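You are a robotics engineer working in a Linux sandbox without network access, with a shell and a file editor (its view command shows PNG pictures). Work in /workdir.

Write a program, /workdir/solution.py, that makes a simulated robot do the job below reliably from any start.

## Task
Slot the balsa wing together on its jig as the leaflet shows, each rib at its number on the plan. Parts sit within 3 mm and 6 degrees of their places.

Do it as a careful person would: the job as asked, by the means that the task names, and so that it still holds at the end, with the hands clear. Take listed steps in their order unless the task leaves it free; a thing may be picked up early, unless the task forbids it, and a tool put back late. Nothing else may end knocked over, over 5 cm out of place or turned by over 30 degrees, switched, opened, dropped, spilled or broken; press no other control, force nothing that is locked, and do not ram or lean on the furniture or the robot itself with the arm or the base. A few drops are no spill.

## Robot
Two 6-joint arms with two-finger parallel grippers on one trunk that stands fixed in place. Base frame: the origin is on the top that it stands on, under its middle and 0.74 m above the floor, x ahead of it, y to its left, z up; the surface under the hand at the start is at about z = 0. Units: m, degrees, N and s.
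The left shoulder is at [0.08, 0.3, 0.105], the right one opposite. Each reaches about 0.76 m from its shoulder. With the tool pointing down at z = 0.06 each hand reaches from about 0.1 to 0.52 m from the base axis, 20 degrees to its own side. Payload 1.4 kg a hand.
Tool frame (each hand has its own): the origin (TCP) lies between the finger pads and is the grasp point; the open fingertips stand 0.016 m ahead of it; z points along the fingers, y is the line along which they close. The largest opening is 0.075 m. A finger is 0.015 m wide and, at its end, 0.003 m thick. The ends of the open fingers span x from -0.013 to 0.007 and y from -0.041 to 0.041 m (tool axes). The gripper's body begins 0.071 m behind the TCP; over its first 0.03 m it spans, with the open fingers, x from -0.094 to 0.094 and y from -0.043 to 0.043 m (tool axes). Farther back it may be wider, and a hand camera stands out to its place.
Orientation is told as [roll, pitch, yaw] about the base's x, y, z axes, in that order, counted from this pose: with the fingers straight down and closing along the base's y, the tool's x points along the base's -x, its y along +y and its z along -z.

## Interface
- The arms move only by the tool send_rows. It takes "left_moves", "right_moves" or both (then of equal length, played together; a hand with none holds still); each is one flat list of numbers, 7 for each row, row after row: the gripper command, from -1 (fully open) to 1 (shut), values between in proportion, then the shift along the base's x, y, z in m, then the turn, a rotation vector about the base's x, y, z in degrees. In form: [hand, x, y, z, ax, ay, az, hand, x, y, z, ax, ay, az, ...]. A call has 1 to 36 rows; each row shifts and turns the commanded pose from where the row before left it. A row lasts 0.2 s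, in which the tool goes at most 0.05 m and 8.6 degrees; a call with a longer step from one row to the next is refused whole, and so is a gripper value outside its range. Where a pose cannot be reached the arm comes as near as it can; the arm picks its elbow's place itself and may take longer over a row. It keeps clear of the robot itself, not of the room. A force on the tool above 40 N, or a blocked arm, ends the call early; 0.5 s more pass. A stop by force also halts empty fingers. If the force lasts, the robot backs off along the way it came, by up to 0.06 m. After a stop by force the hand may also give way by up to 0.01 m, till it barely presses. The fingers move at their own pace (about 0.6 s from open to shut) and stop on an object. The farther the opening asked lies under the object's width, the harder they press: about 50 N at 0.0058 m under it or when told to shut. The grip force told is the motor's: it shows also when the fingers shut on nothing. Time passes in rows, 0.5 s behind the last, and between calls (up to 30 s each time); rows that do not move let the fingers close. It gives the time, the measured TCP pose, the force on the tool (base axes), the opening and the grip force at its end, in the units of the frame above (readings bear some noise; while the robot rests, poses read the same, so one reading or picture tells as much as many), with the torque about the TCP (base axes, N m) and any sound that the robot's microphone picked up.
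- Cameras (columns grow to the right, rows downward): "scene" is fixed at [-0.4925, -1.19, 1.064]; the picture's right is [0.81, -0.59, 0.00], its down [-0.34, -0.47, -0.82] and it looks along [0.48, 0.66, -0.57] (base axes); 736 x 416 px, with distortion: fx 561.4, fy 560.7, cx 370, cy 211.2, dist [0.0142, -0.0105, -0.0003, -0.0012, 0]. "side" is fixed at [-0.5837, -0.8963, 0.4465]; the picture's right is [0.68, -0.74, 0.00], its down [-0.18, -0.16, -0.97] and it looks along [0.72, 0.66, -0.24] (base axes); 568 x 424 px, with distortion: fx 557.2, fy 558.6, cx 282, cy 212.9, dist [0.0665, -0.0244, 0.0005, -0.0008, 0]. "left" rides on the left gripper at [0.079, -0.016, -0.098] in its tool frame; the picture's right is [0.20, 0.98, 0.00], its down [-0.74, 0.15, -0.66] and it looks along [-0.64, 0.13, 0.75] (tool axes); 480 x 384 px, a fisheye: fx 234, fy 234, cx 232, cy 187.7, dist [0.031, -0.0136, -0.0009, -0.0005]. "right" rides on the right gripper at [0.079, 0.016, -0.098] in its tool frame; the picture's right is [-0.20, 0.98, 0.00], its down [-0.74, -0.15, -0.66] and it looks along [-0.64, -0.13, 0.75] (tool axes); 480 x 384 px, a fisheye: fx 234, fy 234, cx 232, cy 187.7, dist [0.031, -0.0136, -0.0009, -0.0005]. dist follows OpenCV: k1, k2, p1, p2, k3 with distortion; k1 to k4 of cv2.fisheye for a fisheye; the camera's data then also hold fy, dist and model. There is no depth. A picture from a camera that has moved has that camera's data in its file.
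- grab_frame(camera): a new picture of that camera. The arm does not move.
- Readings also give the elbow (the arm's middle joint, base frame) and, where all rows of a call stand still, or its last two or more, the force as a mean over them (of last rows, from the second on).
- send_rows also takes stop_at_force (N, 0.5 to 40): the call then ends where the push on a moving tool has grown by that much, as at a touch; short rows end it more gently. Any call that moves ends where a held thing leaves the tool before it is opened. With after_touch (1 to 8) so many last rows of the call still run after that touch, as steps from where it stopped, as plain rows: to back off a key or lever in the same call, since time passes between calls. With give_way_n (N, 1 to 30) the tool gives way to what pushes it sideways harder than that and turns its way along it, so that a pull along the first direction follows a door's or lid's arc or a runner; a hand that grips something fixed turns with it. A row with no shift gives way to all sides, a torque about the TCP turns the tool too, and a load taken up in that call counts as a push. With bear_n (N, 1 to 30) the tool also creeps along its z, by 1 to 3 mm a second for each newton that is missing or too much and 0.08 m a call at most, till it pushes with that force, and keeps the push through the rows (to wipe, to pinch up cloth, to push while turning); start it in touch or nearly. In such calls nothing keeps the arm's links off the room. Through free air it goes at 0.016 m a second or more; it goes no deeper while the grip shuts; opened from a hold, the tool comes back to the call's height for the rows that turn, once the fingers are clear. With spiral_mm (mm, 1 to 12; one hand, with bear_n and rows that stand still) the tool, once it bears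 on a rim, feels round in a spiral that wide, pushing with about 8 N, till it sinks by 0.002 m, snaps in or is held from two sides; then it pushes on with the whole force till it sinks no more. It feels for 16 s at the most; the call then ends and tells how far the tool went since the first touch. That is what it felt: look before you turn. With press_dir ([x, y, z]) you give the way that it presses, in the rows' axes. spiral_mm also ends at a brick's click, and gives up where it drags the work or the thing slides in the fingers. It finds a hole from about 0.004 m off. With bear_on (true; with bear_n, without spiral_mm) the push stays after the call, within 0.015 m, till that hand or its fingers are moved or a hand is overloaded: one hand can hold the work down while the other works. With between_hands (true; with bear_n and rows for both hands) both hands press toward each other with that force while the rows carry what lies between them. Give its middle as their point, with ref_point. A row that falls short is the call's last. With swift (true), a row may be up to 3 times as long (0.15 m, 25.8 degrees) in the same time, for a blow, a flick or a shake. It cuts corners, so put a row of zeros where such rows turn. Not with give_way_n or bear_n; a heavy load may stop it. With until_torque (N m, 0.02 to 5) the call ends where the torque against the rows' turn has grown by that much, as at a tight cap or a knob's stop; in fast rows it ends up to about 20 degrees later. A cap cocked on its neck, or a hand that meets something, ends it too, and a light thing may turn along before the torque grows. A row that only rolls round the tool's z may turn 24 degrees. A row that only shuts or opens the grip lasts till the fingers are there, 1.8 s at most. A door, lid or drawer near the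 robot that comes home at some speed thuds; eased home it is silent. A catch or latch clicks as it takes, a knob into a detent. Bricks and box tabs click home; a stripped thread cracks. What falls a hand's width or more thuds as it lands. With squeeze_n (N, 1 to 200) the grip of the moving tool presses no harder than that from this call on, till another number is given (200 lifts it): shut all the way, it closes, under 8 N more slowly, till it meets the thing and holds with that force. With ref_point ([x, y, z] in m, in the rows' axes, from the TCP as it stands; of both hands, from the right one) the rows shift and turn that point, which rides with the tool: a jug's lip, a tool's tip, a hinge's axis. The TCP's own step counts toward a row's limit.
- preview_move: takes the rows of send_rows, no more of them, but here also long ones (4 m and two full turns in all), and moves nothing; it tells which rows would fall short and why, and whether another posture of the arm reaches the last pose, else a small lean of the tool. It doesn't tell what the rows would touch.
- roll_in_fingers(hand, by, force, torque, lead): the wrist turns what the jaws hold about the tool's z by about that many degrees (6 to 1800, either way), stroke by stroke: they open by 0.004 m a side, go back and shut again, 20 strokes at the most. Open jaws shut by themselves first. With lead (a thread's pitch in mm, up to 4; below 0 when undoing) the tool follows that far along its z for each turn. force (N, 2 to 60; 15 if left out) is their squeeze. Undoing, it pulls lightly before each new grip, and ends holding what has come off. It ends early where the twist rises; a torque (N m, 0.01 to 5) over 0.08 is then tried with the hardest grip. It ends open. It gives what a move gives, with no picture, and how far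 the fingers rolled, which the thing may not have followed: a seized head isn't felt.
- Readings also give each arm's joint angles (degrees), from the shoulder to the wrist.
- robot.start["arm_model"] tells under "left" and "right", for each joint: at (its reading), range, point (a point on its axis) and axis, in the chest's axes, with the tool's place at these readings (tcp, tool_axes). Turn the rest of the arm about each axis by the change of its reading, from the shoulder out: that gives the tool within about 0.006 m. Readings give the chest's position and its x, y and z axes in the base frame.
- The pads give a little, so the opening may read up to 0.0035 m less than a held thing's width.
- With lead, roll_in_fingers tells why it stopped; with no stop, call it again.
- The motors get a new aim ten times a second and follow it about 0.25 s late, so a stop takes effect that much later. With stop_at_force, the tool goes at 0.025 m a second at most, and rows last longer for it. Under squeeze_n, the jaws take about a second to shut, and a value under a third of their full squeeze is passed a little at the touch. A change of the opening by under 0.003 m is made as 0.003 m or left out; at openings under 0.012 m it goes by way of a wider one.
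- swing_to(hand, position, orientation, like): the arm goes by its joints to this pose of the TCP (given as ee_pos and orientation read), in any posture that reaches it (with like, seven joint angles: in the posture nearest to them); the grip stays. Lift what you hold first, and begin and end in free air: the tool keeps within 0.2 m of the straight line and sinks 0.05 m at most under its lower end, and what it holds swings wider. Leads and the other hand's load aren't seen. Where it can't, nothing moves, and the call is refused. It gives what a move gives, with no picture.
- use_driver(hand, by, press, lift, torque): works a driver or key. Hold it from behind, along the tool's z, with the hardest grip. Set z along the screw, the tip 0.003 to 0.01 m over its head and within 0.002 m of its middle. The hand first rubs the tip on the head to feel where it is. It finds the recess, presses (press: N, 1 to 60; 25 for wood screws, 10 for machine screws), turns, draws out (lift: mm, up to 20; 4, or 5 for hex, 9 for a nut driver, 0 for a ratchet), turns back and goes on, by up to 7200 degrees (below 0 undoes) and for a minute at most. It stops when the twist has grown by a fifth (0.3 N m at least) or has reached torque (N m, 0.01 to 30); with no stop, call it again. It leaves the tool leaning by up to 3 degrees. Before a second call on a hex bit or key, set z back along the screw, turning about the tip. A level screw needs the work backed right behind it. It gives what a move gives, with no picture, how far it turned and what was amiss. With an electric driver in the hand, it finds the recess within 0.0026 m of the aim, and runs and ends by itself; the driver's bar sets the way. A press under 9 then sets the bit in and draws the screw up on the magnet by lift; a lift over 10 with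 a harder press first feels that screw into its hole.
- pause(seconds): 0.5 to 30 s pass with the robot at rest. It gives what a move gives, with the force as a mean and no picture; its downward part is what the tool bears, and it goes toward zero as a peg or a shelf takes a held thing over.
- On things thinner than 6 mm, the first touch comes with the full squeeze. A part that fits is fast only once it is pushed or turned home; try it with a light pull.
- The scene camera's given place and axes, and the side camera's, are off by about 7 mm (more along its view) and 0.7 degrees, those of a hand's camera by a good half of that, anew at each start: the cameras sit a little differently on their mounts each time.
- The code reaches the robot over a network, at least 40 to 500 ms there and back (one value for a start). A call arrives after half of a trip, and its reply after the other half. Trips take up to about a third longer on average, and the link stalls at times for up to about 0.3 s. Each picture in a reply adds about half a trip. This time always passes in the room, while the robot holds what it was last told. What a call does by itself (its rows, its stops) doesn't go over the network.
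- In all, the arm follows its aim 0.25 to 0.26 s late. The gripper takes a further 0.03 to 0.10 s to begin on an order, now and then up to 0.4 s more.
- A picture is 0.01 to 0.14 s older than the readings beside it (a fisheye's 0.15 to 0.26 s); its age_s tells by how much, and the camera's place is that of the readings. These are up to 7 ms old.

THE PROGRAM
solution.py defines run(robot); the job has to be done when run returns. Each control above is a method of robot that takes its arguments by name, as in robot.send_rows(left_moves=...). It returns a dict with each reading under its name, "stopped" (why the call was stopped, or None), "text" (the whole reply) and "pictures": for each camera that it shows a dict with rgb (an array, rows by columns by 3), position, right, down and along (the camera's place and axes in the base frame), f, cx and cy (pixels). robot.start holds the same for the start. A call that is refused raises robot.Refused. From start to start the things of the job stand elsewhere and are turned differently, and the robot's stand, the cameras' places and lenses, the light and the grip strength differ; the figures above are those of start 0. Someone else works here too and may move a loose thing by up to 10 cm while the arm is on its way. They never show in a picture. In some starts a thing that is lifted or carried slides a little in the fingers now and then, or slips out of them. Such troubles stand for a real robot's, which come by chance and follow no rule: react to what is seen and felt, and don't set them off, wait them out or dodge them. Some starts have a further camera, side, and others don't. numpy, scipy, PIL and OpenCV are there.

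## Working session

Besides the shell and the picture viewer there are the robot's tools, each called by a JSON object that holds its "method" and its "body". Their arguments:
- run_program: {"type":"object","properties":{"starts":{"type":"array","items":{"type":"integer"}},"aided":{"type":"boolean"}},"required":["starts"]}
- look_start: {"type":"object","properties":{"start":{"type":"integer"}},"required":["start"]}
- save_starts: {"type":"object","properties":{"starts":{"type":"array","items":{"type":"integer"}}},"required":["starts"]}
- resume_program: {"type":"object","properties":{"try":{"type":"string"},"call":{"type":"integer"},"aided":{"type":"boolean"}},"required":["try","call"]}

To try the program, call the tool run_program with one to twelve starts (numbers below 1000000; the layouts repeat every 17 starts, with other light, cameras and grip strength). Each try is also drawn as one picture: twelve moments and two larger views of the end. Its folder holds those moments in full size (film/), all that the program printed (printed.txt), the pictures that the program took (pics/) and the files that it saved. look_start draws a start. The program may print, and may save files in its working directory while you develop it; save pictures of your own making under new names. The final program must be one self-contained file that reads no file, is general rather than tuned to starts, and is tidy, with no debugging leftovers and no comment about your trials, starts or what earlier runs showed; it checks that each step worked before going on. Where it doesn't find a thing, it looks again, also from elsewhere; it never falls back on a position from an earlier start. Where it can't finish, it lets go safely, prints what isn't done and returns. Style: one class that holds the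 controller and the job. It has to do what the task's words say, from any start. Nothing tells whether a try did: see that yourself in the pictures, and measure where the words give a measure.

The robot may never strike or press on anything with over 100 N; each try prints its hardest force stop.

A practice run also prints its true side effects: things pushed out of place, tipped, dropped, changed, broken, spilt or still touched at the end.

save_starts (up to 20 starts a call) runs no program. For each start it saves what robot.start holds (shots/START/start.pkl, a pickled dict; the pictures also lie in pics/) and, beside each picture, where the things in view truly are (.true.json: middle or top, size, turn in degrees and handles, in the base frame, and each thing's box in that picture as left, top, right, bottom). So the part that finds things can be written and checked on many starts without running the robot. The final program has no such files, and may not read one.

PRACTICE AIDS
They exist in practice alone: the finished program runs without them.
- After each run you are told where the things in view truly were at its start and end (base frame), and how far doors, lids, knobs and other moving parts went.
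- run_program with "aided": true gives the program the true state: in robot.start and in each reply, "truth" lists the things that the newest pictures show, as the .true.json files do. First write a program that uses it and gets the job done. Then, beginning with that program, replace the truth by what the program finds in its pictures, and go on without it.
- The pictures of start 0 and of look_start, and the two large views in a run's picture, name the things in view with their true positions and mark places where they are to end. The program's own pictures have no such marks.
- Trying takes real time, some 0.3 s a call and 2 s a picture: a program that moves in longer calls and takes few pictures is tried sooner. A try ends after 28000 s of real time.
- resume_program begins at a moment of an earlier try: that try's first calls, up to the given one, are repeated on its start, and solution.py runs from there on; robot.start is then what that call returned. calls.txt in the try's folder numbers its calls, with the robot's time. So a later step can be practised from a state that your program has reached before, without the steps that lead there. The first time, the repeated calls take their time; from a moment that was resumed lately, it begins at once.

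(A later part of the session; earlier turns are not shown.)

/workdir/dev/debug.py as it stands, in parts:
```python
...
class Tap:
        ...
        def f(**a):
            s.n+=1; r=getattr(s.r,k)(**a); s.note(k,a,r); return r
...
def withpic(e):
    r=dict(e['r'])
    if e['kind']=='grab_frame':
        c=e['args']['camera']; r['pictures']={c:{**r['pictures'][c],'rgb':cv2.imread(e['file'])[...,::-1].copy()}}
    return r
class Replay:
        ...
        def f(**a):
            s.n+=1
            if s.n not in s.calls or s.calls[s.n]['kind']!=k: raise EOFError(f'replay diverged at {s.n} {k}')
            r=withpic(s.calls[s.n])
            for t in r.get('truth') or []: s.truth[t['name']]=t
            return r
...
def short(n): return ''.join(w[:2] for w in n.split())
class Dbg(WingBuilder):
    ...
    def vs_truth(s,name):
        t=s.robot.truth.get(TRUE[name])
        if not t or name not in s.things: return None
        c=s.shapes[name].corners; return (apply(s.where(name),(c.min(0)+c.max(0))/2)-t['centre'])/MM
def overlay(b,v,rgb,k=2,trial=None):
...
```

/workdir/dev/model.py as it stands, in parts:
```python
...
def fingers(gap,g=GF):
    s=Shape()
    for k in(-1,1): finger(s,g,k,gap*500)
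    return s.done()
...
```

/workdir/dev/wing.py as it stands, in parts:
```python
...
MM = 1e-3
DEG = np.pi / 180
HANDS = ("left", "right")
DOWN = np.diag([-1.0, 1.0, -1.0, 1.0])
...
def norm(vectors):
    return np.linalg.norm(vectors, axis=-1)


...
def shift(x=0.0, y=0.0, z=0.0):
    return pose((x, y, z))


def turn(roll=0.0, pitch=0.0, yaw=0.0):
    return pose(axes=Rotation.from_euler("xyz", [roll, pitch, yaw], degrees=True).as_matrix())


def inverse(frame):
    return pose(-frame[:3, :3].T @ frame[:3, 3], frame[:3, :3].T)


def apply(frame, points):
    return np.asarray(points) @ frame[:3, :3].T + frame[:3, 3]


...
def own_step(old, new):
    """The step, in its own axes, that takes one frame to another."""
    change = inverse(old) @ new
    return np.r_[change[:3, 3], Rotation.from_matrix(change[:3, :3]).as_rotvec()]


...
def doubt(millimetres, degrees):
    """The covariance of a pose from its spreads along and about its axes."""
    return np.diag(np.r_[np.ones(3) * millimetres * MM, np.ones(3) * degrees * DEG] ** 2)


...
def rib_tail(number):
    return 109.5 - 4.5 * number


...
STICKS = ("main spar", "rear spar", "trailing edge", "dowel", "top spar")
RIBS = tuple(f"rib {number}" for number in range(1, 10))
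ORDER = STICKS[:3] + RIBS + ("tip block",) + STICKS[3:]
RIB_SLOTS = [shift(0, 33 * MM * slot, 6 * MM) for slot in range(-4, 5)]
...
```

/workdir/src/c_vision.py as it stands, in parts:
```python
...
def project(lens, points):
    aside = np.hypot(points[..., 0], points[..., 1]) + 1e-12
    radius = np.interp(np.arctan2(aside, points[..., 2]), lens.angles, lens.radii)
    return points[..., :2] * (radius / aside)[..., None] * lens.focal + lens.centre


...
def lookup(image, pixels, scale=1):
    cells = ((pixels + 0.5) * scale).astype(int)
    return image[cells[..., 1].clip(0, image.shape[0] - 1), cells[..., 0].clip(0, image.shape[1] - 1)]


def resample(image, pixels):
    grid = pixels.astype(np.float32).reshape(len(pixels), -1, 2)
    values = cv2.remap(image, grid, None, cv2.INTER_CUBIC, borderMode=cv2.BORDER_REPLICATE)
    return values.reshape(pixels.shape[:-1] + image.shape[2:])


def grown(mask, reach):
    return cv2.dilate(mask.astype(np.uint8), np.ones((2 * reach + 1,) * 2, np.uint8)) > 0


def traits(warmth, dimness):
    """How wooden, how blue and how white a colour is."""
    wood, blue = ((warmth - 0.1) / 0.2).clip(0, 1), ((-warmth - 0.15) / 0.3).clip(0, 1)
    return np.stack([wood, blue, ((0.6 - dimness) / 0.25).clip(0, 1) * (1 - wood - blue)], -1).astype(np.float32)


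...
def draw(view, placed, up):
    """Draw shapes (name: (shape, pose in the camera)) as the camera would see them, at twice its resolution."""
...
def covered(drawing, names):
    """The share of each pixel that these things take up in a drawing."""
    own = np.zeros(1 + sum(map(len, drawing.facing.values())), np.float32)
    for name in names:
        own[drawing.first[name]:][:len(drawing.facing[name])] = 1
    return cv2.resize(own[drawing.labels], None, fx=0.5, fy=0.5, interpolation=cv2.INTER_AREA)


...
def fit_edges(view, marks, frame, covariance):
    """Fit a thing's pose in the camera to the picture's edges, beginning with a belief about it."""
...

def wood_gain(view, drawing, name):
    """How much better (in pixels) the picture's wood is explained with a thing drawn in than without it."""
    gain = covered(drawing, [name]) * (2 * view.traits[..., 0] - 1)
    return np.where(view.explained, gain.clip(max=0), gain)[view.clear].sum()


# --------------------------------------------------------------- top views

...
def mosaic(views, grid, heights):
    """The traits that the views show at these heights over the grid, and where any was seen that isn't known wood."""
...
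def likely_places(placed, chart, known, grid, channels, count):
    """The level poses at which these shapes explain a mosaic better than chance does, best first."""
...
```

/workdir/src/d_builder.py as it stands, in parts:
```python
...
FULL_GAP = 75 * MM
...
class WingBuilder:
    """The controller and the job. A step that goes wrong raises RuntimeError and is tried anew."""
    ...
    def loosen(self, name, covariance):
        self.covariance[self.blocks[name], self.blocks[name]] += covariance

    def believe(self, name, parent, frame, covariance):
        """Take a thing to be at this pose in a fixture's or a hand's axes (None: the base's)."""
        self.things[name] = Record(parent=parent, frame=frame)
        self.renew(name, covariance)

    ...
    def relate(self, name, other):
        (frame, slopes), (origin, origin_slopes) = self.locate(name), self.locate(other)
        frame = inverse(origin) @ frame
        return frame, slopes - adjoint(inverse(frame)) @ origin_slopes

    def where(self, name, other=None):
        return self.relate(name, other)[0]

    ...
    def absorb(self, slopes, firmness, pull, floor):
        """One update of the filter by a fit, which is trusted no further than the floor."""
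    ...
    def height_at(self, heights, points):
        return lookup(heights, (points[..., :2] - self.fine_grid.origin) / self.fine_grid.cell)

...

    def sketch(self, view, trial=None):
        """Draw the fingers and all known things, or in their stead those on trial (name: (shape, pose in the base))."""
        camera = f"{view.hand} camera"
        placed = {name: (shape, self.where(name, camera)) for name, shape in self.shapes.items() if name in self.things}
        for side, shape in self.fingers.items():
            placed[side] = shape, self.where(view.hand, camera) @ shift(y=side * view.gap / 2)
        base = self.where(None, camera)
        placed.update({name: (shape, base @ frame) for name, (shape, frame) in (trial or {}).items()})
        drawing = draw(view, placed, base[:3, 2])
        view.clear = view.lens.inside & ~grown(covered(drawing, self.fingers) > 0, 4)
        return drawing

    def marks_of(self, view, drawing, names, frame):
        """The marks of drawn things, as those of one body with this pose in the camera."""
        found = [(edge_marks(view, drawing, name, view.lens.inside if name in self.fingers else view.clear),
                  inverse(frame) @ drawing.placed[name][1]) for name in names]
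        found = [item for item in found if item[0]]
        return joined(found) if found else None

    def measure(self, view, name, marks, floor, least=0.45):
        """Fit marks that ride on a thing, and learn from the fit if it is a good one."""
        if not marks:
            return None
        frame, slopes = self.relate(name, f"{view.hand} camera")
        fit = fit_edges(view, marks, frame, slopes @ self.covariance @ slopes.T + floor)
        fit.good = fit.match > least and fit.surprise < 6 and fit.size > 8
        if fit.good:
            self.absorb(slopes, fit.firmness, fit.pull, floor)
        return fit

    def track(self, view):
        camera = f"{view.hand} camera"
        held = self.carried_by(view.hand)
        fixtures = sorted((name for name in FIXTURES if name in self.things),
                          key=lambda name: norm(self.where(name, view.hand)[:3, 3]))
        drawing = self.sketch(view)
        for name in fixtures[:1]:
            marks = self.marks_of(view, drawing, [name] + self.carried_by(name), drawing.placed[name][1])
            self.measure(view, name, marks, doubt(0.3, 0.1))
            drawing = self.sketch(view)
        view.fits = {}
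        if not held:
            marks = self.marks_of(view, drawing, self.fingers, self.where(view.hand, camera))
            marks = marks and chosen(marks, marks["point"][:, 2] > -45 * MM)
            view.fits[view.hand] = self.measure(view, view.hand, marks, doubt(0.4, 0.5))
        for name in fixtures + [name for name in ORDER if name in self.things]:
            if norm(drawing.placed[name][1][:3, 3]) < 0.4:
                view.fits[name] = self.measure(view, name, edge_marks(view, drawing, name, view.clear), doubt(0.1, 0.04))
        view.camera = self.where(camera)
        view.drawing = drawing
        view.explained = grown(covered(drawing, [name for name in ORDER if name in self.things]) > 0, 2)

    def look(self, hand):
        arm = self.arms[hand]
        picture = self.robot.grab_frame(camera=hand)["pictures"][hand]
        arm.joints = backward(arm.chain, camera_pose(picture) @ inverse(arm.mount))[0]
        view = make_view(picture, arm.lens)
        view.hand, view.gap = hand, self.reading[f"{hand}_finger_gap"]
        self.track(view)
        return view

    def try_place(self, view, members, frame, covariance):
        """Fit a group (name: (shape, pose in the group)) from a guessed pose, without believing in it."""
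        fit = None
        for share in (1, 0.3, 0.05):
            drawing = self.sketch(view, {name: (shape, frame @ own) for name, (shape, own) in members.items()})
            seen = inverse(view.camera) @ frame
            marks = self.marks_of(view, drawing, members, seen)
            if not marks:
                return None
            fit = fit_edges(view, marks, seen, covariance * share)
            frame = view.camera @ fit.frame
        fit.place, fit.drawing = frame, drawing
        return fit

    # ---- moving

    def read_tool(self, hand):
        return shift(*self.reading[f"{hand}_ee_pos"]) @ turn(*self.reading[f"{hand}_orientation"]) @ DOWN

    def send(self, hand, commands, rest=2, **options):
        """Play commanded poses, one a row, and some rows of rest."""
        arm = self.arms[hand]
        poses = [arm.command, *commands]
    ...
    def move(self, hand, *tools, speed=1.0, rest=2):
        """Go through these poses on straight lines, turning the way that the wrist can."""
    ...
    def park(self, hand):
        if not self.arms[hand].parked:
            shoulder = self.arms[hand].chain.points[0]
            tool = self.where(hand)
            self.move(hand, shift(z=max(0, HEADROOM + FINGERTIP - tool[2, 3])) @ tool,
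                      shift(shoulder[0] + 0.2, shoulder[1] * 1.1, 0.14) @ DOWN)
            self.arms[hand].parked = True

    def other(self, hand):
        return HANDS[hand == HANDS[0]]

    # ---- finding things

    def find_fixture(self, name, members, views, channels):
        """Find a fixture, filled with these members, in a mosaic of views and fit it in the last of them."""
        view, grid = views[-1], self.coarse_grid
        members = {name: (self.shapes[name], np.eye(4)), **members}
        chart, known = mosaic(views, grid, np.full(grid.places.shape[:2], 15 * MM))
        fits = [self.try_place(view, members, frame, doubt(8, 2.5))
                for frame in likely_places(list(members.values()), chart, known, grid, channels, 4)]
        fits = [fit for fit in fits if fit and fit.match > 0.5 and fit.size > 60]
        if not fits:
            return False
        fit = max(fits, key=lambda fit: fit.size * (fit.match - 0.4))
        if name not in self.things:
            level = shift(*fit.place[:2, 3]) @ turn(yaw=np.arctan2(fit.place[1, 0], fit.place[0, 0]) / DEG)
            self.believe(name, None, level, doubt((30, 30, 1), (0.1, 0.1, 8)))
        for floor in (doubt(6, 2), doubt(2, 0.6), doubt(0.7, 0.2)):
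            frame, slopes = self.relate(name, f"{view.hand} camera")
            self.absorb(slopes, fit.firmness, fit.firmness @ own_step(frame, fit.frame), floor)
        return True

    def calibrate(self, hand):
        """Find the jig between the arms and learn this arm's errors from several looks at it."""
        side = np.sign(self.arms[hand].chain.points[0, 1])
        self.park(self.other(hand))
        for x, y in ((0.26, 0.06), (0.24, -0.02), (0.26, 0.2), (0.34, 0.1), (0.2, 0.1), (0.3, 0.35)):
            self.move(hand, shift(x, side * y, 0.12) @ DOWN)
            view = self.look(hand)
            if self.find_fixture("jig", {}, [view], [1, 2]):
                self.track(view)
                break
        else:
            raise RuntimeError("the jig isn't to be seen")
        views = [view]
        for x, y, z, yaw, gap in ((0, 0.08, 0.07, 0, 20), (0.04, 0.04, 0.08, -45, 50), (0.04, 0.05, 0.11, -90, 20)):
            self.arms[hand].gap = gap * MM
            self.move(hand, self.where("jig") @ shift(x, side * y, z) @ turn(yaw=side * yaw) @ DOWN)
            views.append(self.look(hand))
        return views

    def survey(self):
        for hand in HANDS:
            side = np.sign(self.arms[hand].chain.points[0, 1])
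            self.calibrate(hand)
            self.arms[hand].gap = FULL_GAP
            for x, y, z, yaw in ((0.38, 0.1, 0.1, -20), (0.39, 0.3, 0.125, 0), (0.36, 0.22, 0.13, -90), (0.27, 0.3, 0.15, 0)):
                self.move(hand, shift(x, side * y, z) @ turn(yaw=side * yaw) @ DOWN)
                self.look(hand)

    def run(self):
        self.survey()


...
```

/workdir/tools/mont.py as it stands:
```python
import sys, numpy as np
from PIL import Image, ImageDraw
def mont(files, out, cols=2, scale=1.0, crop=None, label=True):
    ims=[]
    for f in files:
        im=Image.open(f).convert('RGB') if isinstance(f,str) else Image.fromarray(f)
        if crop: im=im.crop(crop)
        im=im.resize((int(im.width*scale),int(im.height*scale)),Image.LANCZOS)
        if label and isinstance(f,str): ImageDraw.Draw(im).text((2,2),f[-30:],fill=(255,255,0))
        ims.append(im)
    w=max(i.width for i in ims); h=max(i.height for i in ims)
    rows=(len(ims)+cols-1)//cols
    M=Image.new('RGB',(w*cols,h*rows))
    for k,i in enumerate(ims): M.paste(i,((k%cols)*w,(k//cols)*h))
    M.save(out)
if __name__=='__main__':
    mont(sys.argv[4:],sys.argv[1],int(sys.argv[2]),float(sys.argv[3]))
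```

View /workdir/v/m.png

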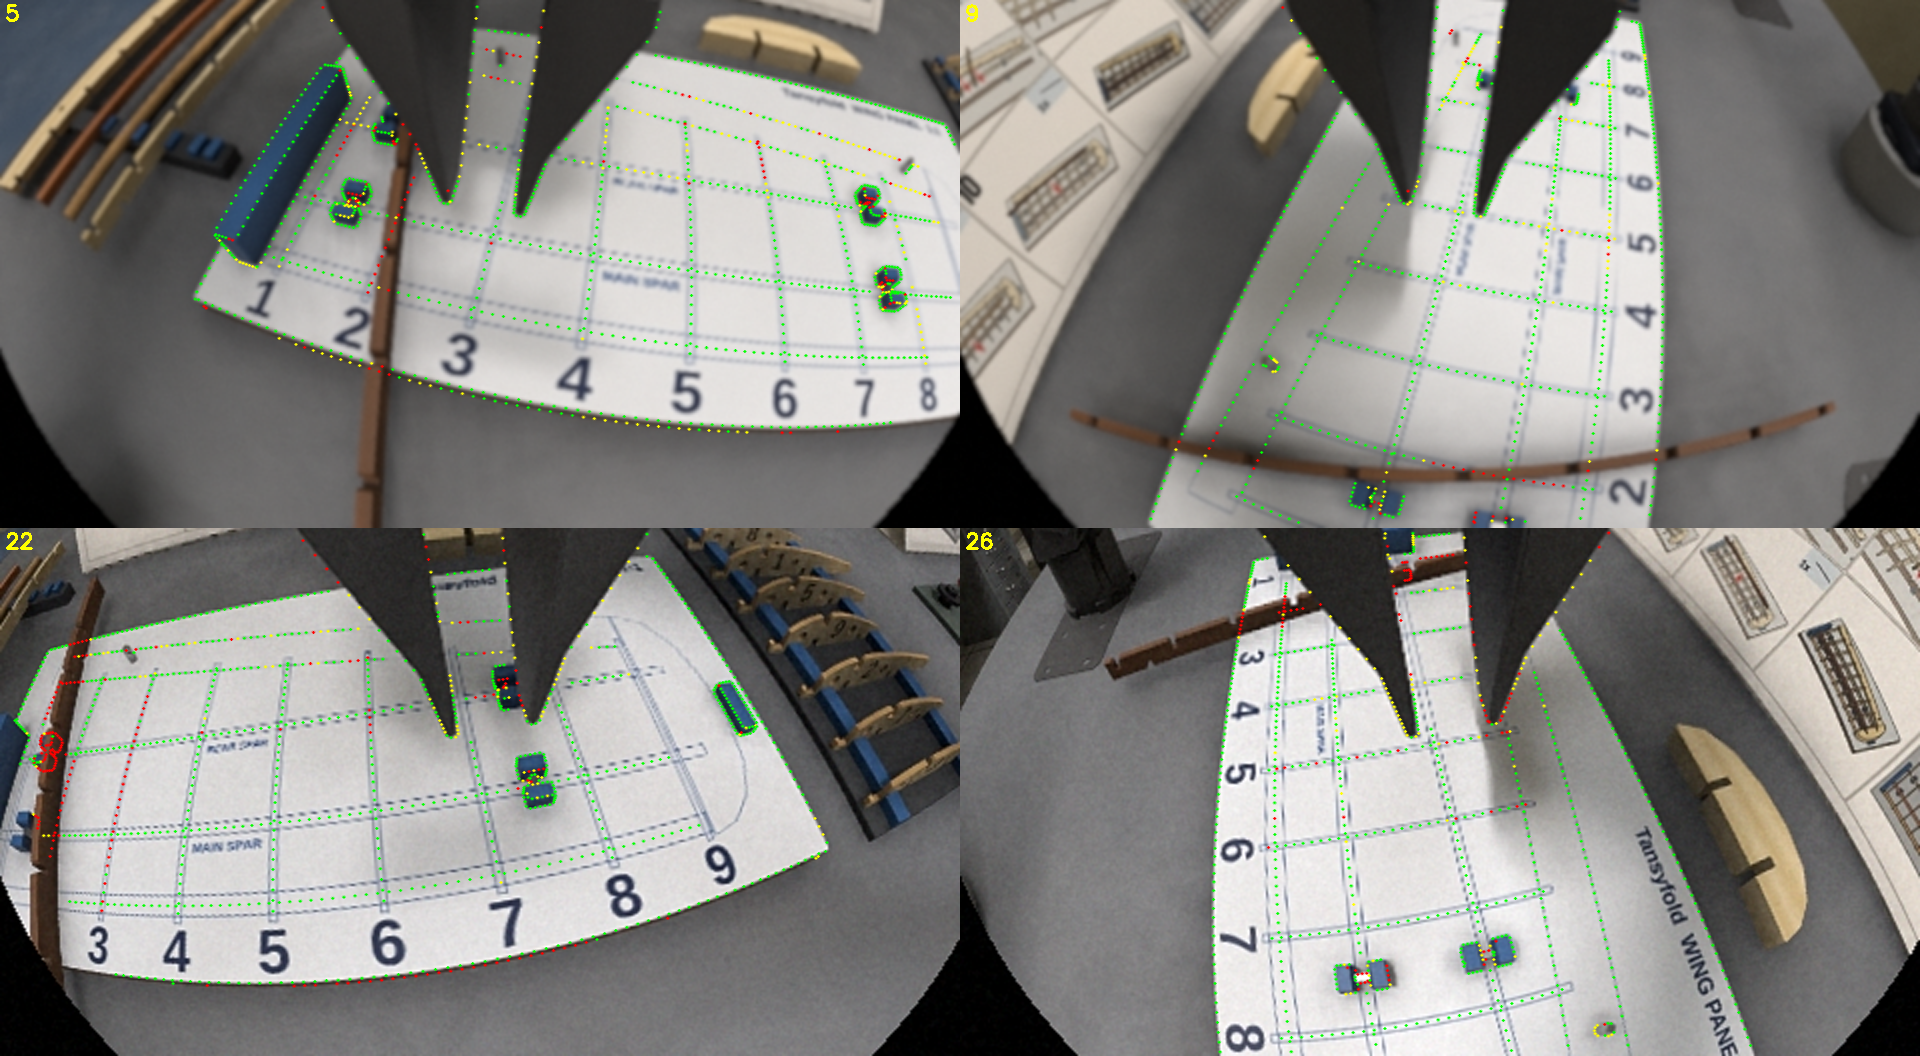

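{"method": "run_program", "body": {"starts": [1,2,5,10,11,16], "aided": true}}

```text
start 1: the program ran to its end; ended at 72 s after 34 calls; force stops 0; side effects: none; picture: runs/009_start1/film.png
truly, at the start (base frame, m): number one rib middle [0.388, -0.329, 0.018], turned 180.0 degrees; number two rib middle [0.289, -0.326, 0.018], turned -180.0 degrees; number three rib middle [0.454, -0.324, 0.018], turned 180.0 degrees; number four rib middle [0.223, -0.322, 0.018], turned -180.0 degrees; number five rib middle [0.355, -0.32, 0.018], turned -180.0 degrees; number six rib middle [0.487, -0.317, 0.018], turned -180.0 degrees; number seven rib middle [0.256, -0.315, 0.018], turned -180.0 degrees; number eight rib middle [0.421, -0.313, 0.018], turned -180.0 degrees; number nine rib middle [0.322, -0.311, 0.018], turned -180.0 degrees; main spar middle [0.357, 0.058, 0.019], turned -82.0 degrees; rear spar middle [0.381, 0.254, 0.018], turned 0.0 degrees; trailing edge strip middle [0.38, 0.372, 0.016], turned 6.0 degrees; leading edge dowel middle [0.383, 0.286, 0.016], turned 0.0 degrees; top spar middle [0.383, 0.32, 0.016], turned 0.0 degrees; wing tip block middle [0.476, -0.012, 0.008], turned -5.0 degrees; black gear middle [0.343, -0.51, 0.019], turned -90.0 degrees
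truly, at the end (base frame, m): number one rib middle [0.388, -0.329, 0.018], turned 180.0 degrees; number two rib middle [0.289, -0.326, 0.018], turned -180.0 degrees; number three rib middle [0.454, -0.324, 0.018], turned 180.0 degrees; number four rib middle [0.223, -0.322, 0.018], turned -180.0 degrees; number five rib middle [0.355, -0.32, 0.018], turned -180.0 degrees; number six rib middle [0.487, -0.317, 0.018], turned -180.0 degrees; number seven rib middle [0.256, -0.315, 0.018], turned -180.0 degrees; number eight rib middle [0.421, -0.313, 0.018], turned -180.0 degrees; number nine rib middle [0.322, -0.311, 0.018], turned -180.0 degrees; main spar middle [0.357, 0.058, 0.019], turned -82.0 degrees; rear spar middle [0.381, 0.254, 0.018], turned 0.0 degrees; trailing edge strip middle [0.38, 0.372, 0.016], turned 6.0 degrees; leading edge dowel middle [0.383, 0.286, 0.016], turned 0.0 degrees; top spar middle [0.383, 0.32, 0.016], turned 0.0 degrees; wing tip block middle [0.476, -0.012, 0.008], turned -5.0 degrees; brass gear middle [0.288, -0.51, 0.019], turned -90.0 degrees
[269.07 -18.44  -0.55] [array([ 1.71,  0.38, -0.56, -1.12,  0.18,  2.67]), array([-1.51,  0.38,  0.12,  2.53,  1.96,  1.18])]
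calls 34 sim 70.7 cpu 10 wall 66

start 2: the program ran to its end; ended at 58 s after 34 calls; force stops 0; side effects: none; picture: runs/009_start2/film.png
truly, at the start (base frame, m): number one rib middle [0.388, -0.229, 0.018], turned 180.0 degrees; number two rib middle [0.289, -0.226, 0.018], turned -180.0 degrees; number three rib middle [0.454, -0.224, 0.018], turned 180.0 degrees; number four rib middle [0.223, -0.222, 0.018], turned -180.0 degrees; number five rib middle [0.355, -0.22, 0.018], turned -180.0 degrees; number six rib middle [0.487, -0.217, 0.018], turned -180.0 degrees; number seven rib middle [0.256, -0.215, 0.018], turned -180.0 degrees; number eight rib middle [0.421, -0.213, 0.018], turned -180.0 degrees; number nine rib middle [0.322, -0.211, 0.018], turned -180.0 degrees; main spar middle [0.24, 0.111, 0.019], turned -156.0 degrees; rear spar middle [0.381, 0.354, 0.018], turned 0.0 degrees; trailing edge strip middle [0.38, 0.472, 0.016], turned 6.0 degrees; leading edge dowel middle [0.383, 0.386, 0.016], turned 0.0 degrees; top spar middle [0.383, 0.42, 0.016], turned 0.0 degrees; wing tip block middle [0.6, -0.244, 0.008], turned 171.0 degrees; black gear middle [0.343, -0.41, 0.019], turned -90.0 degrees
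truly, at the end (base frame, m): number one rib middle [0.388, -0.229, 0.018], turned 180.0 degrees; number two rib middle [0.289, -0.226, 0.018], turned -180.0 degrees; number three rib middle [0.454, -0.224, 0.018], turned 180.0 degrees; number four rib middle [0.223, -0.222, 0.018], turned -180.0 degrees; number five rib middle [0.355, -0.22, 0.018], turned -180.0 degrees; number six rib middle [0.487, -0.217, 0.018], turned -180.0 degrees; number seven rib middle [0.256, -0.215, 0.018], turned -180.0 degrees; number eight rib middle [0.421, -0.213, 0.018], turned -180.0 degrees; number nine rib middle [0.322, -0.211, 0.018], turned -180.0 degrees; main spar middle [0.24, 0.111, 0.019], turned -156.0 degrees; rear spar middle [0.381, 0.354, 0.018], turned 0.0 degrees; trailing edge strip middle [0.38, 0.472, 0.016], turned 6.0 degrees; leading edge dowel middle [0.383, 0.386, 0.016], turned 0.0 degrees; top spar middle [0.383, 0.42, 0.016], turned 0.0 degrees; wing tip block middle [0.6, -0.244, 0.008], turned 171.0 degrees; brass gear middle [0.288, -0.41, 0.019], turned -90.0 degrees
[284.16  86.41  -1.13] [array([ 0.26,  0.57, -1.07, -3.16, -1.35,  0.85]), array([-1.71,  0.96, -0.72, -0.39, -1.32, -0.35])]
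calls 34 sim 57.9 cpu 11 wall 55

start 5: the program ran to its end; ended at 56 s after 34 calls; force stops 0; side effects: none; picture: runs/009_start5/film.png
truly, at the start (base frame, m): number one rib middle [0.388, -0.329, 0.018], turned 180.0 degrees; number two rib middle [0.289, -0.326, 0.018], turned -180.0 degrees; number three rib middle [0.454, -0.324, 0.018], turned 180.0 degrees; number four rib middle [0.223, -0.322, 0.018], turned -180.0 degrees; number five rib middle [0.355, -0.32, 0.018], turned -180.0 degrees; number six rib middle [0.487, -0.317, 0.018], turned -180.0 degrees; number seven rib middle [0.256, -0.315, 0.018], turned -180.0 degrees; number eight rib middle [0.421, -0.313, 0.018], turned -180.0 degrees; number nine rib middle [0.322, -0.311, 0.018], turned -180.0 degrees; main spar middle [0.201, 0.088, 0.018], turned -35.0 degrees; rear spar middle [0.383, 0.239, 0.018], turned 1.0 degrees; trailing edge strip middle [0.38, 0.372, 0.016], turned 6.0 degrees; leading edge dowel middle [0.383, 0.286, 0.016], turned 0.0 degrees; top spar middle [0.383, 0.32, 0.016], turned 0.0 degrees; wing tip block middle [0.456, -0.147, 0.008], turned -14.0 degrees; black gear middle [0.343, -0.51, 0.019], turned -90.0 degrees
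truly, at the end (base frame, m): number one rib middle [0.388, -0.329, 0.018], turned 180.0 degrees; number two rib middle [0.289, -0.326, 0.018], turned -180.0 degrees; number three rib middle [0.454, -0.324, 0.018], turned 180.0 degrees; number four rib middle [0.223, -0.322, 0.018], turned -180.0 degrees; number five rib middle [0.355, -0.32, 0.018], turned -180.0 degrees; number six rib middle [0.487, -0.317, 0.018], turned -180.0 degrees; number seven rib middle [0.256, -0.315, 0.018], turned -180.0 degrees; number eight rib middle [0.421, -0.313, 0.018], turned -180.0 degrees; number nine rib middle [0.322, -0.311, 0.018], turned -180.0 degrees; main spar middle [0.201, 0.088, 0.018], turned -35.0 degrees; rear spar middle [0.383, 0.239, 0.018], turned 1.0 degrees; trailing edge strip middle [0.38, 0.372, 0.016], turned 6.0 degrees; leading edge dowel middle [0.383, 0.286, 0.016], turned 0.0 degrees; top spar middle [0.383, 0.32, 0.016], turned 0.0 degrees; wing tip block middle [0.456, -0.147, 0.008], turned -14.0 degrees; brass gear middle [0.288, -0.51, 0.019], turned -90.0 degrees
[263.04 -12.61  -0.05] [array([ 0.48,  0.65, -0.65,  1.71, -0.29, -1.54]), array([ 0.16,  0.21,  0.02,  2.12,  1.25, -1.14])]
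calls 34 sim 56.2 cpu 10 wall 57

start 10: the program ran to its end; ended at 63 s after 34 calls; force stops 0; side effects: none; picture: runs/009_start10/film.png
truly, at the start (base frame, m): number one rib middle [0.388, -0.329, 0.018], turned 180.0 degrees; number two rib middle [0.289, -0.326, 0.018], turned -180.0 degrees; number three rib middle [0.454, -0.324, 0.018], turned 180.0 degrees; number four rib middle [0.223, -0.322, 0.018], turned -180.0 degrees; number five rib middle [0.355, -0.32, 0.018], turned -180.0 degrees; number six rib middle [0.487, -0.317, 0.018], turned -180.0 degrees; number seven rib middle [0.256, -0.315, 0.018], turned -180.0 degrees; number eight rib middle [0.421, -0.313, 0.018], turned -180.0 degrees; number nine rib middle [0.322, -0.311, 0.018], turned -180.0 degrees; main spar middle [0.287, -0.032, 0.019], turned -78.0 degrees; rear spar middle [0.381, 0.254, 0.018], turned 0.0 degrees; trailing edge strip middle [0.38, 0.372, 0.016], turned 6.0 degrees; leading edge dowel middle [0.383, 0.286, 0.016], turned 0.0 degrees; top spar middle [0.383, 0.32, 0.016], turned 0.0 degrees; wing tip block middle [0.598, -0.3, 0.008], turned -89.0 degrees; black gear middle [0.343, -0.51, 0.019], turned -90.0 degrees
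truly, at the end (base frame, m): number one rib middle [0.388, -0.329, 0.018], turned 180.0 degrees; number two rib middle [0.289, -0.326, 0.018], turned -180.0 degrees; number three rib middle [0.454, -0.324, 0.018], turned 180.0 degrees; number four rib middle [0.223, -0.322, 0.018], turned -180.0 degrees; number five rib middle [0.355, -0.32, 0.018], turned -180.0 degrees; number six rib middle [0.487, -0.317, 0.018], turned -180.0 degrees; number seven rib middle [0.256, -0.315, 0.018], turned -180.0 degrees; number eight rib middle [0.421, -0.313, 0.018], turned -180.0 degrees; number nine rib middle [0.322, -0.311, 0.018], turned -180.0 degrees; main spar middle [0.287, -0.032, 0.019], turned -78.0 degrees; rear spar middle [0.381, 0.254, 0.018], turned 0.0 degrees; trailing edge strip middle [0.38, 0.372, 0.016], turned 6.0 degrees; leading edge dowel middle [0.383, 0.286, 0.016], turned 0.0 degrees; top spar middle [0.383, 0.32, 0.016], turned 0.0 degrees; wing tip block middle [0.598, -0.3, 0.008], turned -89.0 degrees; brass gear middle [0.288, -0.51, 0.019], turned -90.0 degrees
[264.6  -11.07  -0.  ] [array([-0.08,  0.44, -0.24,  1.59, -0.59, -0.85]), array([-0.41,  0.09,  0.18,  1.34, -1.03, -2.81])]
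calls 34 sim 62.8 cpu 10 wall 66

start 11: the program ran to its end; ended at 62 s after 34 calls; force stops 0; side effects: none; picture: runs/009_start11/film.png
truly, at the start (base frame, m): number one rib middle [0.388, -0.329, 0.018], turned 180.0 degrees; number two rib middle [0.289, -0.326, 0.018], turned -180.0 degrees; number three rib middle [0.454, -0.324, 0.018], turned 180.0 degrees; number four rib middle [0.223, -0.322, 0.018], turned -180.0 degrees; number five rib middle [0.355, -0.32, 0.018], turned -180.0 degrees; number six rib middle [0.487, -0.317, 0.018], turned -180.0 degrees; number seven rib middle [0.256, -0.315, 0.018], turned -180.0 degrees; number eight rib middle [0.421, -0.313, 0.018], turned -180.0 degrees; number nine rib middle [0.322, -0.311, 0.018], turned -180.0 degrees; main spar middle [0.381, 0.222, 0.019], turned 0.0 degrees; rear spar middle [0.381, 0.254, 0.018], turned 0.0 degrees; trailing edge strip middle [0.38, 0.372, 0.016], turned 6.0 degrees; leading edge dowel middle [0.383, 0.286, 0.016], turned 0.0 degrees; top spar middle [0.383, 0.32, 0.016], turned 0.0 degrees; wing tip block middle [0.451, -0.07, 0.008], turned 160.0 degrees; black gear middle [0.343, -0.51, 0.019], turned -90.0 degrees
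truly, at the end (base frame, m): number one rib middle [0.388, -0.329, 0.018], turned 180.0 degrees; number two rib middle [0.289, -0.326, 0.018], turned -180.0 degrees; number three rib middle [0.454, -0.324, 0.018], turned 180.0 degrees; number four rib middle [0.223, -0.322, 0.018], turned -180.0 degrees; number five rib middle [0.355, -0.32, 0.018], turned -180.0 degrees; number six rib middle [0.487, -0.317, 0.018], turned -180.0 degrees; number seven rib middle [0.256, -0.315, 0.018], turned -180.0 degrees; number eight rib middle [0.421, -0.313, 0.018], turned -180.0 degrees; number nine rib middle [0.322, -0.311, 0.018], turned -180.0 degrees; main spar middle [0.381, 0.222, 0.019], turned 0.0 degrees; rear spar middle [0.381, 0.254, 0.018], turned 0.0 degrees; trailing edge strip middle [0.38, 0.372, 0.016], turned 6.0 degrees; leading edge dowel middle [0.383, 0.286, 0.016], turned 0.0 degrees; top spar middle [0.383, 0.32, 0.016], turned 0.0 degrees; wing tip block middle [0.451, -0.07, 0.008], turned 160.0 degrees; brass gear middle [0.288, -0.51, 0.019], turned -90.0 degrees
[267.55 -15.3    0.58] [array([ 1.12,  0.34, -0.93, -0.1 , -1.14, -3.41]), array([-0.44,  0.2 , -0.29,  2.19,  2.14, -0.6 ])]
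calls 34 sim 61.7 cpu 10 wall 63

start 16: the program ran to its end; ended at 56 s after 34 calls; force stops 0; side effects: none; picture: runs/009_start16/film.png
truly, at the start (base frame, m): number one rib middle [0.388, -0.229, 0.018], turned 180.0 degrees; number two rib middle [0.289, -0.226, 0.018], turned -180.0 degrees; number three rib middle [0.454, -0.224, 0.018], turned 180.0 degrees; number four rib middle [0.223, -0.222, 0.018], turned -180.0 degrees; number five rib middle [0.355, -0.22, 0.018], turned -180.0 degrees; number six rib middle [0.487, -0.217, 0.018], turned -180.0 degrees; number seven rib middle [0.256, -0.215, 0.018], turned -180.0 degrees; number eight rib middle [0.421, -0.213, 0.018], turned -180.0 degrees; number nine rib middle [0.322, -0.211, 0.018], turned -180.0 degrees; main spar middle [0.244, 0.065, 0.019], turned -131.0 degrees; rear spar middle [0.384, 0.341, 0.018], turned 1.0 degrees; trailing edge strip middle [0.38, 0.472, 0.016], turned 6.0 degrees; leading edge dowel middle [0.383, 0.386, 0.016], turned 0.0 degrees; top spar middle [0.383, 0.42, 0.016], turned 0.0 degrees; wing tip block middle [0.428, -0.057, 0.008], turned 179.0 degrees; black gear middle [0.343, -0.41, 0.019], turned -90.0 degrees
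truly, at the end (base frame, m): number one rib middle [0.388, -0.229, 0.018], turned 180.0 degrees; number two rib middle [0.289, -0.226, 0.018], turned -180.0 degrees; number three rib middle [0.454, -0.224, 0.018], turned 180.0 degrees; number four rib middle [0.223, -0.222, 0.018], turned -180.0 degrees; number five rib middle [0.355, -0.22, 0.018], turned -180.0 degrees; number six rib middle [0.487, -0.217, 0.018], turned -180.0 degrees; number seven rib middle [0.256, -0.215, 0.018], turned -180.0 degrees; number eight rib middle [0.421, -0.213, 0.018], turned -180.0 degrees; number nine rib middle [0.322, -0.211, 0.018], turned -180.0 degrees; main spar middle [0.244, 0.065, 0.019], turned -131.0 degrees; rear spar middle [0.384, 0.341, 0.018], turned 1.0 degrees; trailing edge strip middle [0.38, 0.472, 0.016], turned 6.0 degrees; leading edge dowel middle [0.383, 0.386, 0.016], turned 0.0 degrees; top spar middle [0.383, 0.42, 0.016], turned 0.0 degrees; wing tip block middle [0.428, -0.057, 0.008], turned 179.0 degrees; ball bearing middle [0.233, -0.41, 0.017], turned -90.0 degrees
[279.38  88.39  -3.36] [array([ 0.01,  0.67, -0.52, -2.27, -1.9 , -4.79]), array([ 0.82,  0.37,  0.08, -2.7 ,  2.13, -1.53])]
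calls 34 sim 56.0 cpu 11 wall 54
```

```bash
cd /workdir && python - <<'E'
s=open('src/c_vision.py').read()
old=s[s.index('def wood_gain'):s.index('# --------------------------------------------------------------- top views')]
s=s.replace(old,'''def woodiness(view, drawing, name):
    """How wooden the picture is, pixel by pixel, where a thing is drawn."""
    return view.traits[..., 0][(covered(drawing, [name]) > 0.7) & view.clear]


''')
open('src/c_vision.py','w').write(s)
s=open('src/d_builder.py').read()
old=s[s.index('    def try_place'):s.index('    # ---- moving')]
s=s.replace(old,'''    def try_place(self, view, members, frame, covariance, shares=(1, 0.3, 0.05)):
        """Fit a group (name: (shape, pose in the group)) from a guessed pose, without believing in it."""
        for share in shares:
            drawing = self.sketch(view, {name: (shape, frame @ own) for name, (shape, own) in members.items()})
            seen = inverse(view.camera) @ frame
            marks = self.marks_of(view, drawing, members, seen)
            if not marks:
                return None
            fit = fit_edges(view, marks, seen, covariance * share)
            fit.place = frame = view.camera @ fit.frame
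        fit.wood = woodiness(view, drawing, list(members)[-1])
        return fit

''')
old=s[s.index('    def sketch'):s.index('    def marks_of')]
s=s.replace(old,'''    def sketch(self, view, trial=()):
        """Draw the fingers and all known things, or in their stead those on trial (name: (shape, pose in the base))."""
        base = inverse(view.camera)
        placed = {name: (shape, self.where(name)) for name, shape in self.shapes.items() if name in self.things}
        placed = {name: (shape, base @ frame) for name, (shape, frame) in {**placed, **dict(trial)}.items()}
        for side, shape in self.fingers.items():
            placed[side] = shape, self.where(view.hand, f"{view.hand} camera") @ shift(y=side * view.gap / 2)
        drawing = draw(view, placed, base[:3, 2])
        view.clear = view.lens.inside & ~grown(covered(drawing, self.fingers) > 0, 4)
        return drawing

''')
s=s.replace('''            self.absorb(slopes, fit.firmness, fit.pull, floor)
        return fit''','''            self.absorb(slopes, fit.firmness, fit.pull, floor)
            view.camera = self.where(f"{view.hand} camera")
        return fit''')
s=s.replace('''        view.camera = self.where(camera)
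        view.drawing = drawing
        view.explained = grown(covered(drawing, [name for name in ORDER if name in self.things]) > 0, 2)
''','''        view.drawing = drawing
''')
s=s.replace('''view.hand, view.gap = hand, self.reading[f"{hand}_finger_gap"]''','''view.hand, view.gap, view.camera = hand, self.reading[f"{hand}_finger_gap"], self.where(f"{hand} camera")''')
old=s[s.index('    # ---- finding things'):]
s=s.replace(old,'''    # ---- finding things

    def chart(self, views, heights):
        for view in views:
            known = [name for name in ORDER if name in self.things]
            view.explained = grown(covered(self.sketch(view), known) > 0, 2)
        return mosaic(views, self.coarse_grid, heights + np.zeros(self.coarse_grid.places.shape[:2]))

    @staticmethod
    def best_views(views, shape, frame):
        def shown(view):
            points = apply(inverse(view.camera) @ frame, shape.samples["point"])
            return lookup(view.clear, project(view.lens, points)).mean() ** 2 / norm(points).mean()
        return sorted(views, key=shown, reverse=True)

    def find_fixture(self, name, filling, views, channels):
        """The best fit of a fixture that holds these parts (name: pose), or None."""
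        members = {member: (self.shapes[member], frame) for member, frame in {name: np.eye(4), **filling}.items()}
        guesses = likely_places(list(members.values()), *self.chart(views, 15 * MM), self.coarse_grid, channels, 4)
        fits = [self.try_place(self.best_views(views, self.shapes[name], frame)[0], members, frame, doubt(8, 2.5))
                for frame in guesses]
        self.say(name, [(round(f.match, 2), round(f.size), (f.place[:3, 3] * 1e3).round()) for f in fits if f])
        fits = [fit for fit in fits if fit and fit.match > 0.42 and fit.size > 60]
        fit = max(fits, key=lambda fit: fit.size * (fit.match - 0.35), default=None)
        if fit and name not in self.things:
            level = shift(*fit.place[:2, 3]) @ turn(yaw=np.arctan2(fit.place[1, 0], fit.place[0, 0]) / DEG)
            self.believe(name, None, level, doubt((4, 4, 1), (0.1, 0.1, 1.5)))
            for member, frame in filling.items():
                self.believe(member, name, frame, doubt(0.3, 0.2))
        return fit

    def calibrate(self, hand):
        """Find the jig between the arms and learn this arm's errors from several looks at it."""
        side = np.sign(self.arms[hand].chain.points[0, 1])
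        self.park(self.other(hand))
        for x, y in ((0.26, 0.06), (0.24, -0.02), (0.26, 0.2), (0.34, 0.1), (0.2, 0.1), (0.3, 0.35)):
            self.move(hand, shift(x, side * y, 0.12) @ DOWN)
            view, first = self.snap(hand), "jig" not in self.things
            fit = self.find_fixture("jig", {}, [view], [1, 2])
            if fit:
                break
        else:
            raise RuntimeError("the jig isn't to be seen")
        self.loosen("jig", doubt((30, 30, 0), (0, 0, 8)) * first)
        for floor in (doubt(6, 2), doubt(2, 0.6), doubt(0.7, 0.2)):
            frame, slopes = self.relate("jig", f"{hand} camera")
            self.absorb(slopes, fit.firmness, fit.firmness @ own_step(frame, fit.frame), floor)
        view.camera = self.where(f"{hand} camera")
        views = [self.track(view)]
        for x, y, z, yaw, gap in ((0, 0.08, 0.07, 0, 20), (0.04, 0.04, 0.08, -45, 50), (0.04, 0.05, 0.11, -90, 20)):
            self.arms[hand].gap = gap * MM
            self.move(hand, self.where("jig") @ shift(x, side * y, z) @ turn(yaw=side * yaw) @ DOWN)
            views.append(self.look(hand))
        return views

    def shows(self, view, name):
        """Whether a tracked view bears out that a part is where it is believed to be."""
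        fit, wood = view.fits.get(name), woodiness(view, view.drawing, name)
        return bool(fit and fit.good and len(wood) > 20 and wood.mean() > 0.85)

    def number_ribs(self, view):
        """Tell the ribs in the rack apart by where their tails end."""
        reach = np.arange(60.0, 112.0, 0.5)
        line = np.c_[reach, 0 * reach, 0 * reach + 4] * MM
        wanted = np.array([np.tanh(rib_tail(number) + 1 - reach) for number in range(1, 10)])
        rack = inverse(view.camera) @ self.where("rib rack")
        pixels = np.array([project(view.lens, apply(rack @ slot, line)) for slot in RIB_SLOTS])
        seen = (2 * resample(view.traits[..., 0], pixels) - 1) * lookup(view.clear, pixels)
        self.say('tails', (109.5 - (60 + (seen + 1).sum(1) / 4 - 1)) / 4.5, lookup(view.clear, pixels).mean(1))
        for name, slot in zip(RIBS, linear_sum_assignment(-wanted @ seen.T)[1]):
            self.believe(name, "rib rack", RIB_SLOTS[slot], doubt((1, 0.3, 0.2), (1, 0.1, 0.2)))

    def spot(self, name, views):
        """Seek a part in the wood that the views show and no known part explains."""
        shape, heights = self.shapes[name], self.heights()
        bed = cv2.morphologyEx(heights, cv2.MORPH_CLOSE, np.ones((41, 41), np.uint8))
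        chart = self.chart(views, self.height_at(bed, self.coarse_grid.places) + shape.corners[:, 2].max() / 2)
        found = []
        for frame in likely_places([(shape, np.eye(4))], *chart, self.coarse_grid, [0], 6):
            floor = np.percentile(self.height_at(bed, apply(frame, shape.samples["point"])), 60)
            frame, fits = shift(z=floor) @ frame, []
            for view, shares in zip(self.best_views(views, shape, frame), ((1, 0.3, 0.05), (0.1, 0.02), (0.03,))):
                fit = self.try_place(view, {name: (shape, np.eye(4))}, frame, doubt(4, 2.5), shares)
                if fit and fit.match > 0.45 and len(fit.wood) > 40 and fit.wood.mean() > 0.8:
                    frame = fit.place
                    fits.append(fit)
                elif not fits:
                    break
            if fits:
                found.append((sum(fit.size * (fit.match - 0.45) + (fit.wood - 0.7).sum() / 5 for fit in fits), fits[0]))
                self.say('   cand', name, round(found[-1][0], 1), (frame[:3, 3] * 1e3).round(), round(np.arctan2(frame[1, 0], frame[0, 0]) / DEG), [(round(f.match, 2), round(f.size), round(float(f.wood.mean()), 2)) for f in fits])
        if found:
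            self.believe(name, None, max(found, key=lambda item: item[0])[1].place, doubt(2, 1.5))
        return bool(found)

    def survey(self):
        views = []
        racks = {"stick rack": {name: self.parts[name].berth for name in STICKS}, "rib rack": dict(zip(RIBS, RIB_SLOTS))}
        for hand, (name, filling) in zip(HANDS, racks.items()):
            side = np.sign(self.arms[hand].chain.points[0, 1])
            views += self.calibrate(hand)
            self.arms[hand].gap = FULL_GAP
            for x, y, z, yaw in ((0.38, 0.1, 0.1, -20), (0.39, 0.3, 0.125, 0), (0.36, 0.22, 0.13, -90), (0.27, 0.3, 0.15, 0)):
                if z == 0.15:
                    self.find_fixture(name, filling, views[-3:], [0, 1])
                self.move(hand, shift(x, side * y, z) @ turn(yaw=side * yaw) @ DOWN)
                views.append(self.look(hand))
            if name == "rib rack":
                self.number_ribs(views[-1])
                self.track(views[-1])
            for member in filling:
                if not self.shows(views[-1], member):
                    del self.things[member]
        for name in ORDER:
            if name not in self.things:
                self.spot(name, views)

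    def run(self):
        self.survey()


def run(robot):
    WingBuilder(robot).run()
''')
s=s.replace("    def look(self, hand):","    def snap(self, hand):").replace('''        self.track(view)
        return view
''','''        return view

    def look(self, hand):
        return self.track(self.snap(hand))
''').replace('''        view.drawing = drawing
''','''        view.drawing = drawing
        return view
''')
open('src/d_builder.py','w').write(s)
E
./mk; cat > tools/t2.py <<'E'
import sys; sys.path[:0]=['/workdir/dev','/workdir/tools']
from debug import *
np.set_printoptions(legacy='1.25')
class Q(Dbg):
    def say(s,*a):
        if a[0]!='  look' or s.robot.n in(17,34): print(*a)
for st in sys.argv[1:]:
    R=Replay(8 if st=='9' else 9,st); b=Q(R); t=time.time(); print('==',st); b.survey()
    print(round(time.time()-t),[(short(n),None if n not in b.things else b.vs_truth(n).round(1)) for n in ('main spar','rear spar','trailing edge','rib 4','rib 6','tip block')])
E
python tools/t2.py 2 5 > /tmp/a & python tools/t2.py 9 16 > /tmp/b; wait; cat /tmp/a /tmp/b | sed 's/array//g'
```

```text
== 2
jig [(0.71, 391, ([273., 110.,   4.])), (0.36, 349, ([349., 108.,   1.])), (0.37, 394, ([348.,  68.,  -1.])), (0.72, 390, ([273., 110.,   4.]))]
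stick rack [(0.39, 816, ([396., 315.,  -1.])), (0.31, 812, ([356., 316.,  -1.])), (0.31, 768, ([337., 317.,  -1.])), (0.32, 680, ([275., 318.,  -1.]))]
  look l le:64/77 ji:70/191
== 9
jig [(0.62, 399, ([273.,  89.,  -2.])), (0.32, 381, ([350.,  53.,  -1.])), (0.31, 381, ([350.,  53.,  -1.])), (0.61, 399, ([273.,  89.,  -2.]))]
stick rack [(0.34, 849, ([371., 333.,  -1.])), (0.28, 758, ([331., 332.,  -2.])), (0.26, 719, ([305., 331.,  -2.])), (0.26, 843, ([412., 335.,  -3.]))]
  look l le:55/77 ji:65/254Traceback (most recent call last):
  File "/workdir/tools/t2.py", line 8, in <module>
    R=Replay(8 if st=='9' else 9,st); b=Q(R); t=time.time(); print('==',st); b.survey()
                                                                             ~~~~~~~~^^
  File "/workdir/dev/wing.py", line 1007, in survey
    if not self.shows(views[-1], member):
           ~~~~~~~~~~^^^^^^^^^^^^^^^^^^^
  File "/workdir/dev/wing.py", line 953, in shows
    fit, wood = view.fits.get(name), woodiness(view, view.drawing, name)
                                     ~~~~~~~~~^^^^^^^^^^^^^^^^^^^^^^^^^^
  File "/workdir/dev/wing.py", line 598, in woodiness
    return view.traits[..., 0][(covered(drawing, [name]) > 0.7) & view.clear]
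                                ~~~~~~~^^^^^^^^^^^^^^^^^
  File "/workdir/dev/wing.py", line 461, in covered
    own[drawing.first[name]:][:len(drawing.facing[name])] = 1
        ~~~~~~~~~~~~~^^^^^^
KeyError: 'main spar'
Traceback (most recent call last):
  File "/workdir/tools/t2.py", line 8, in <module>
    R=Replay(8 if st=='9' else 9,st); b=Q(R); t=time.time(); print('==',st); b.survey()
                                                                             ~~~~~~~~^^
  File "/workdir/dev/wing.py", line 1007, in survey
    if not self.shows(views[-1], member):
           ~~~~~~~~~~^^^^^^^^^^^^^^^^^^^
  File "/workdir/dev/wing.py", line 953, in shows
    fit, wood = view.fits.get(name), woodiness(view, view.drawing, name)
                                     ~~~~~~~~~^^^^^^^^^^^^^^^^^^^^^^^^^^
  File "/workdir/dev/wing.py", line 598, in woodiness
    return view.traits[..., 0][(covered(drawing, [name]) > 0.7) & view.clear]
                                ~~~~~~~^^^^^^^^^^^^^^^^^
  File "/workdir/dev/wing.py", line 461, in covered
    own[drawing.first[name]:][:len(drawing.facing[name])] = 1
        ~~~~~~~~~~~~~^^^^^^
KeyError: 'main spar'
```

```bash
cd /workdir && sed -i 's/fit.match > 0.42 and fit.size > 60/fit.match > 0.3 and fit.size > 60/; s/fit.size \* (fit.match - 0.35)/fit.size * (fit.match - 0.25)/' src/d_builder.py && ./mk && cat > tools/t3.py <<'E'
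import sys; sys.path[:0]=['/workdir/dev','/workdir/tools']
from debug import *
from mont import mont
np.set_printoptions(legacy='1.25')
ims=[]
class Q(Dbg):
    def look(s,h):
        v=super().look(h)
        if s.robot.n in(17,34): ims.append(overlay(s,v,withpic(s.robot.calls[s.robot.n])['pictures'][h]['rgb'],3)[100:,300:1100])
        if s.robot.n==34: raise EOFError
        return v
    def say(s,*a):
        if a[0]!='  look' or s.robot.n in(17,34): print(*a)
for st in sys.argv[1:]:
    R=Replay(8 if st=='9' else 9,st); b=Q(R); t=time.time(); print('==',st)
    try: b.survey()
    except EOFError: pass
mont(ims,'v/m.png',2)
E
python tools/t3.py 2 | sed 's/array//g'
```

```text
== 2
jig [(0.71, 391, ([273., 110.,   4.])), (0.36, 349, ([349., 108.,   1.])), (0.37, 394, ([348.,  68.,  -1.])), (0.72, 390, ([273., 110.,   4.]))]
stick rack [(0.39, 816, ([396., 315.,  -1.])), (0.31, 812, ([356., 316.,  -1.])), (0.31, 768, ([337., 317.,  -1.])), (0.32, 680, ([275., 318.,  -1.]))]
  look l le:67/77 stra:54/152 ji:70/189s4 masp:1/148! resp:48/116 tred:42/96! tosp:51/92Traceback (most recent call last):
  File "/workdir/tools/t3.py", line 16, in <module>
    try: b.survey()
         ~~~~~~~~^^
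  File "/workdir/dev/wing.py", line 1002, in survey
    views.append(self.look(hand))
                 ~~~~~~~~~^^^^^^
  File "/workdir/tools/t3.py", line 9, in look
    if s.robot.n in(17,34): ims.append(overlay(s,v,withpic(s.robot.calls[s.robot.n])['pictures'][h]['rgb'],3)[100:,300:1100])
                                       ~~~~~~~^^^^^^^^^^^^^^^^^^^^^^^^^^^^^^^^^^^^^^^^^^^^^^^^^^^^^^^^^^^^^^^
  File "/workdir/dev/debug.py", line 82, in overlay
    d=b.sketch(v,trial); L=cv2.resize(d.labels.astype(np.float32),None,fx=k/2,fy=k/2,interpolation=cv2.INTER_NEAREST)
  File "/workdir/dev/wing.py", line 763, in sketch
    placed = {name: (shape, base @ frame) for name, (shape, frame) in {**placed, **dict(trial)}.items()}
                                                                                   ~~~~^^^^^^^
TypeError: 'NoneType' object is not iterable
```

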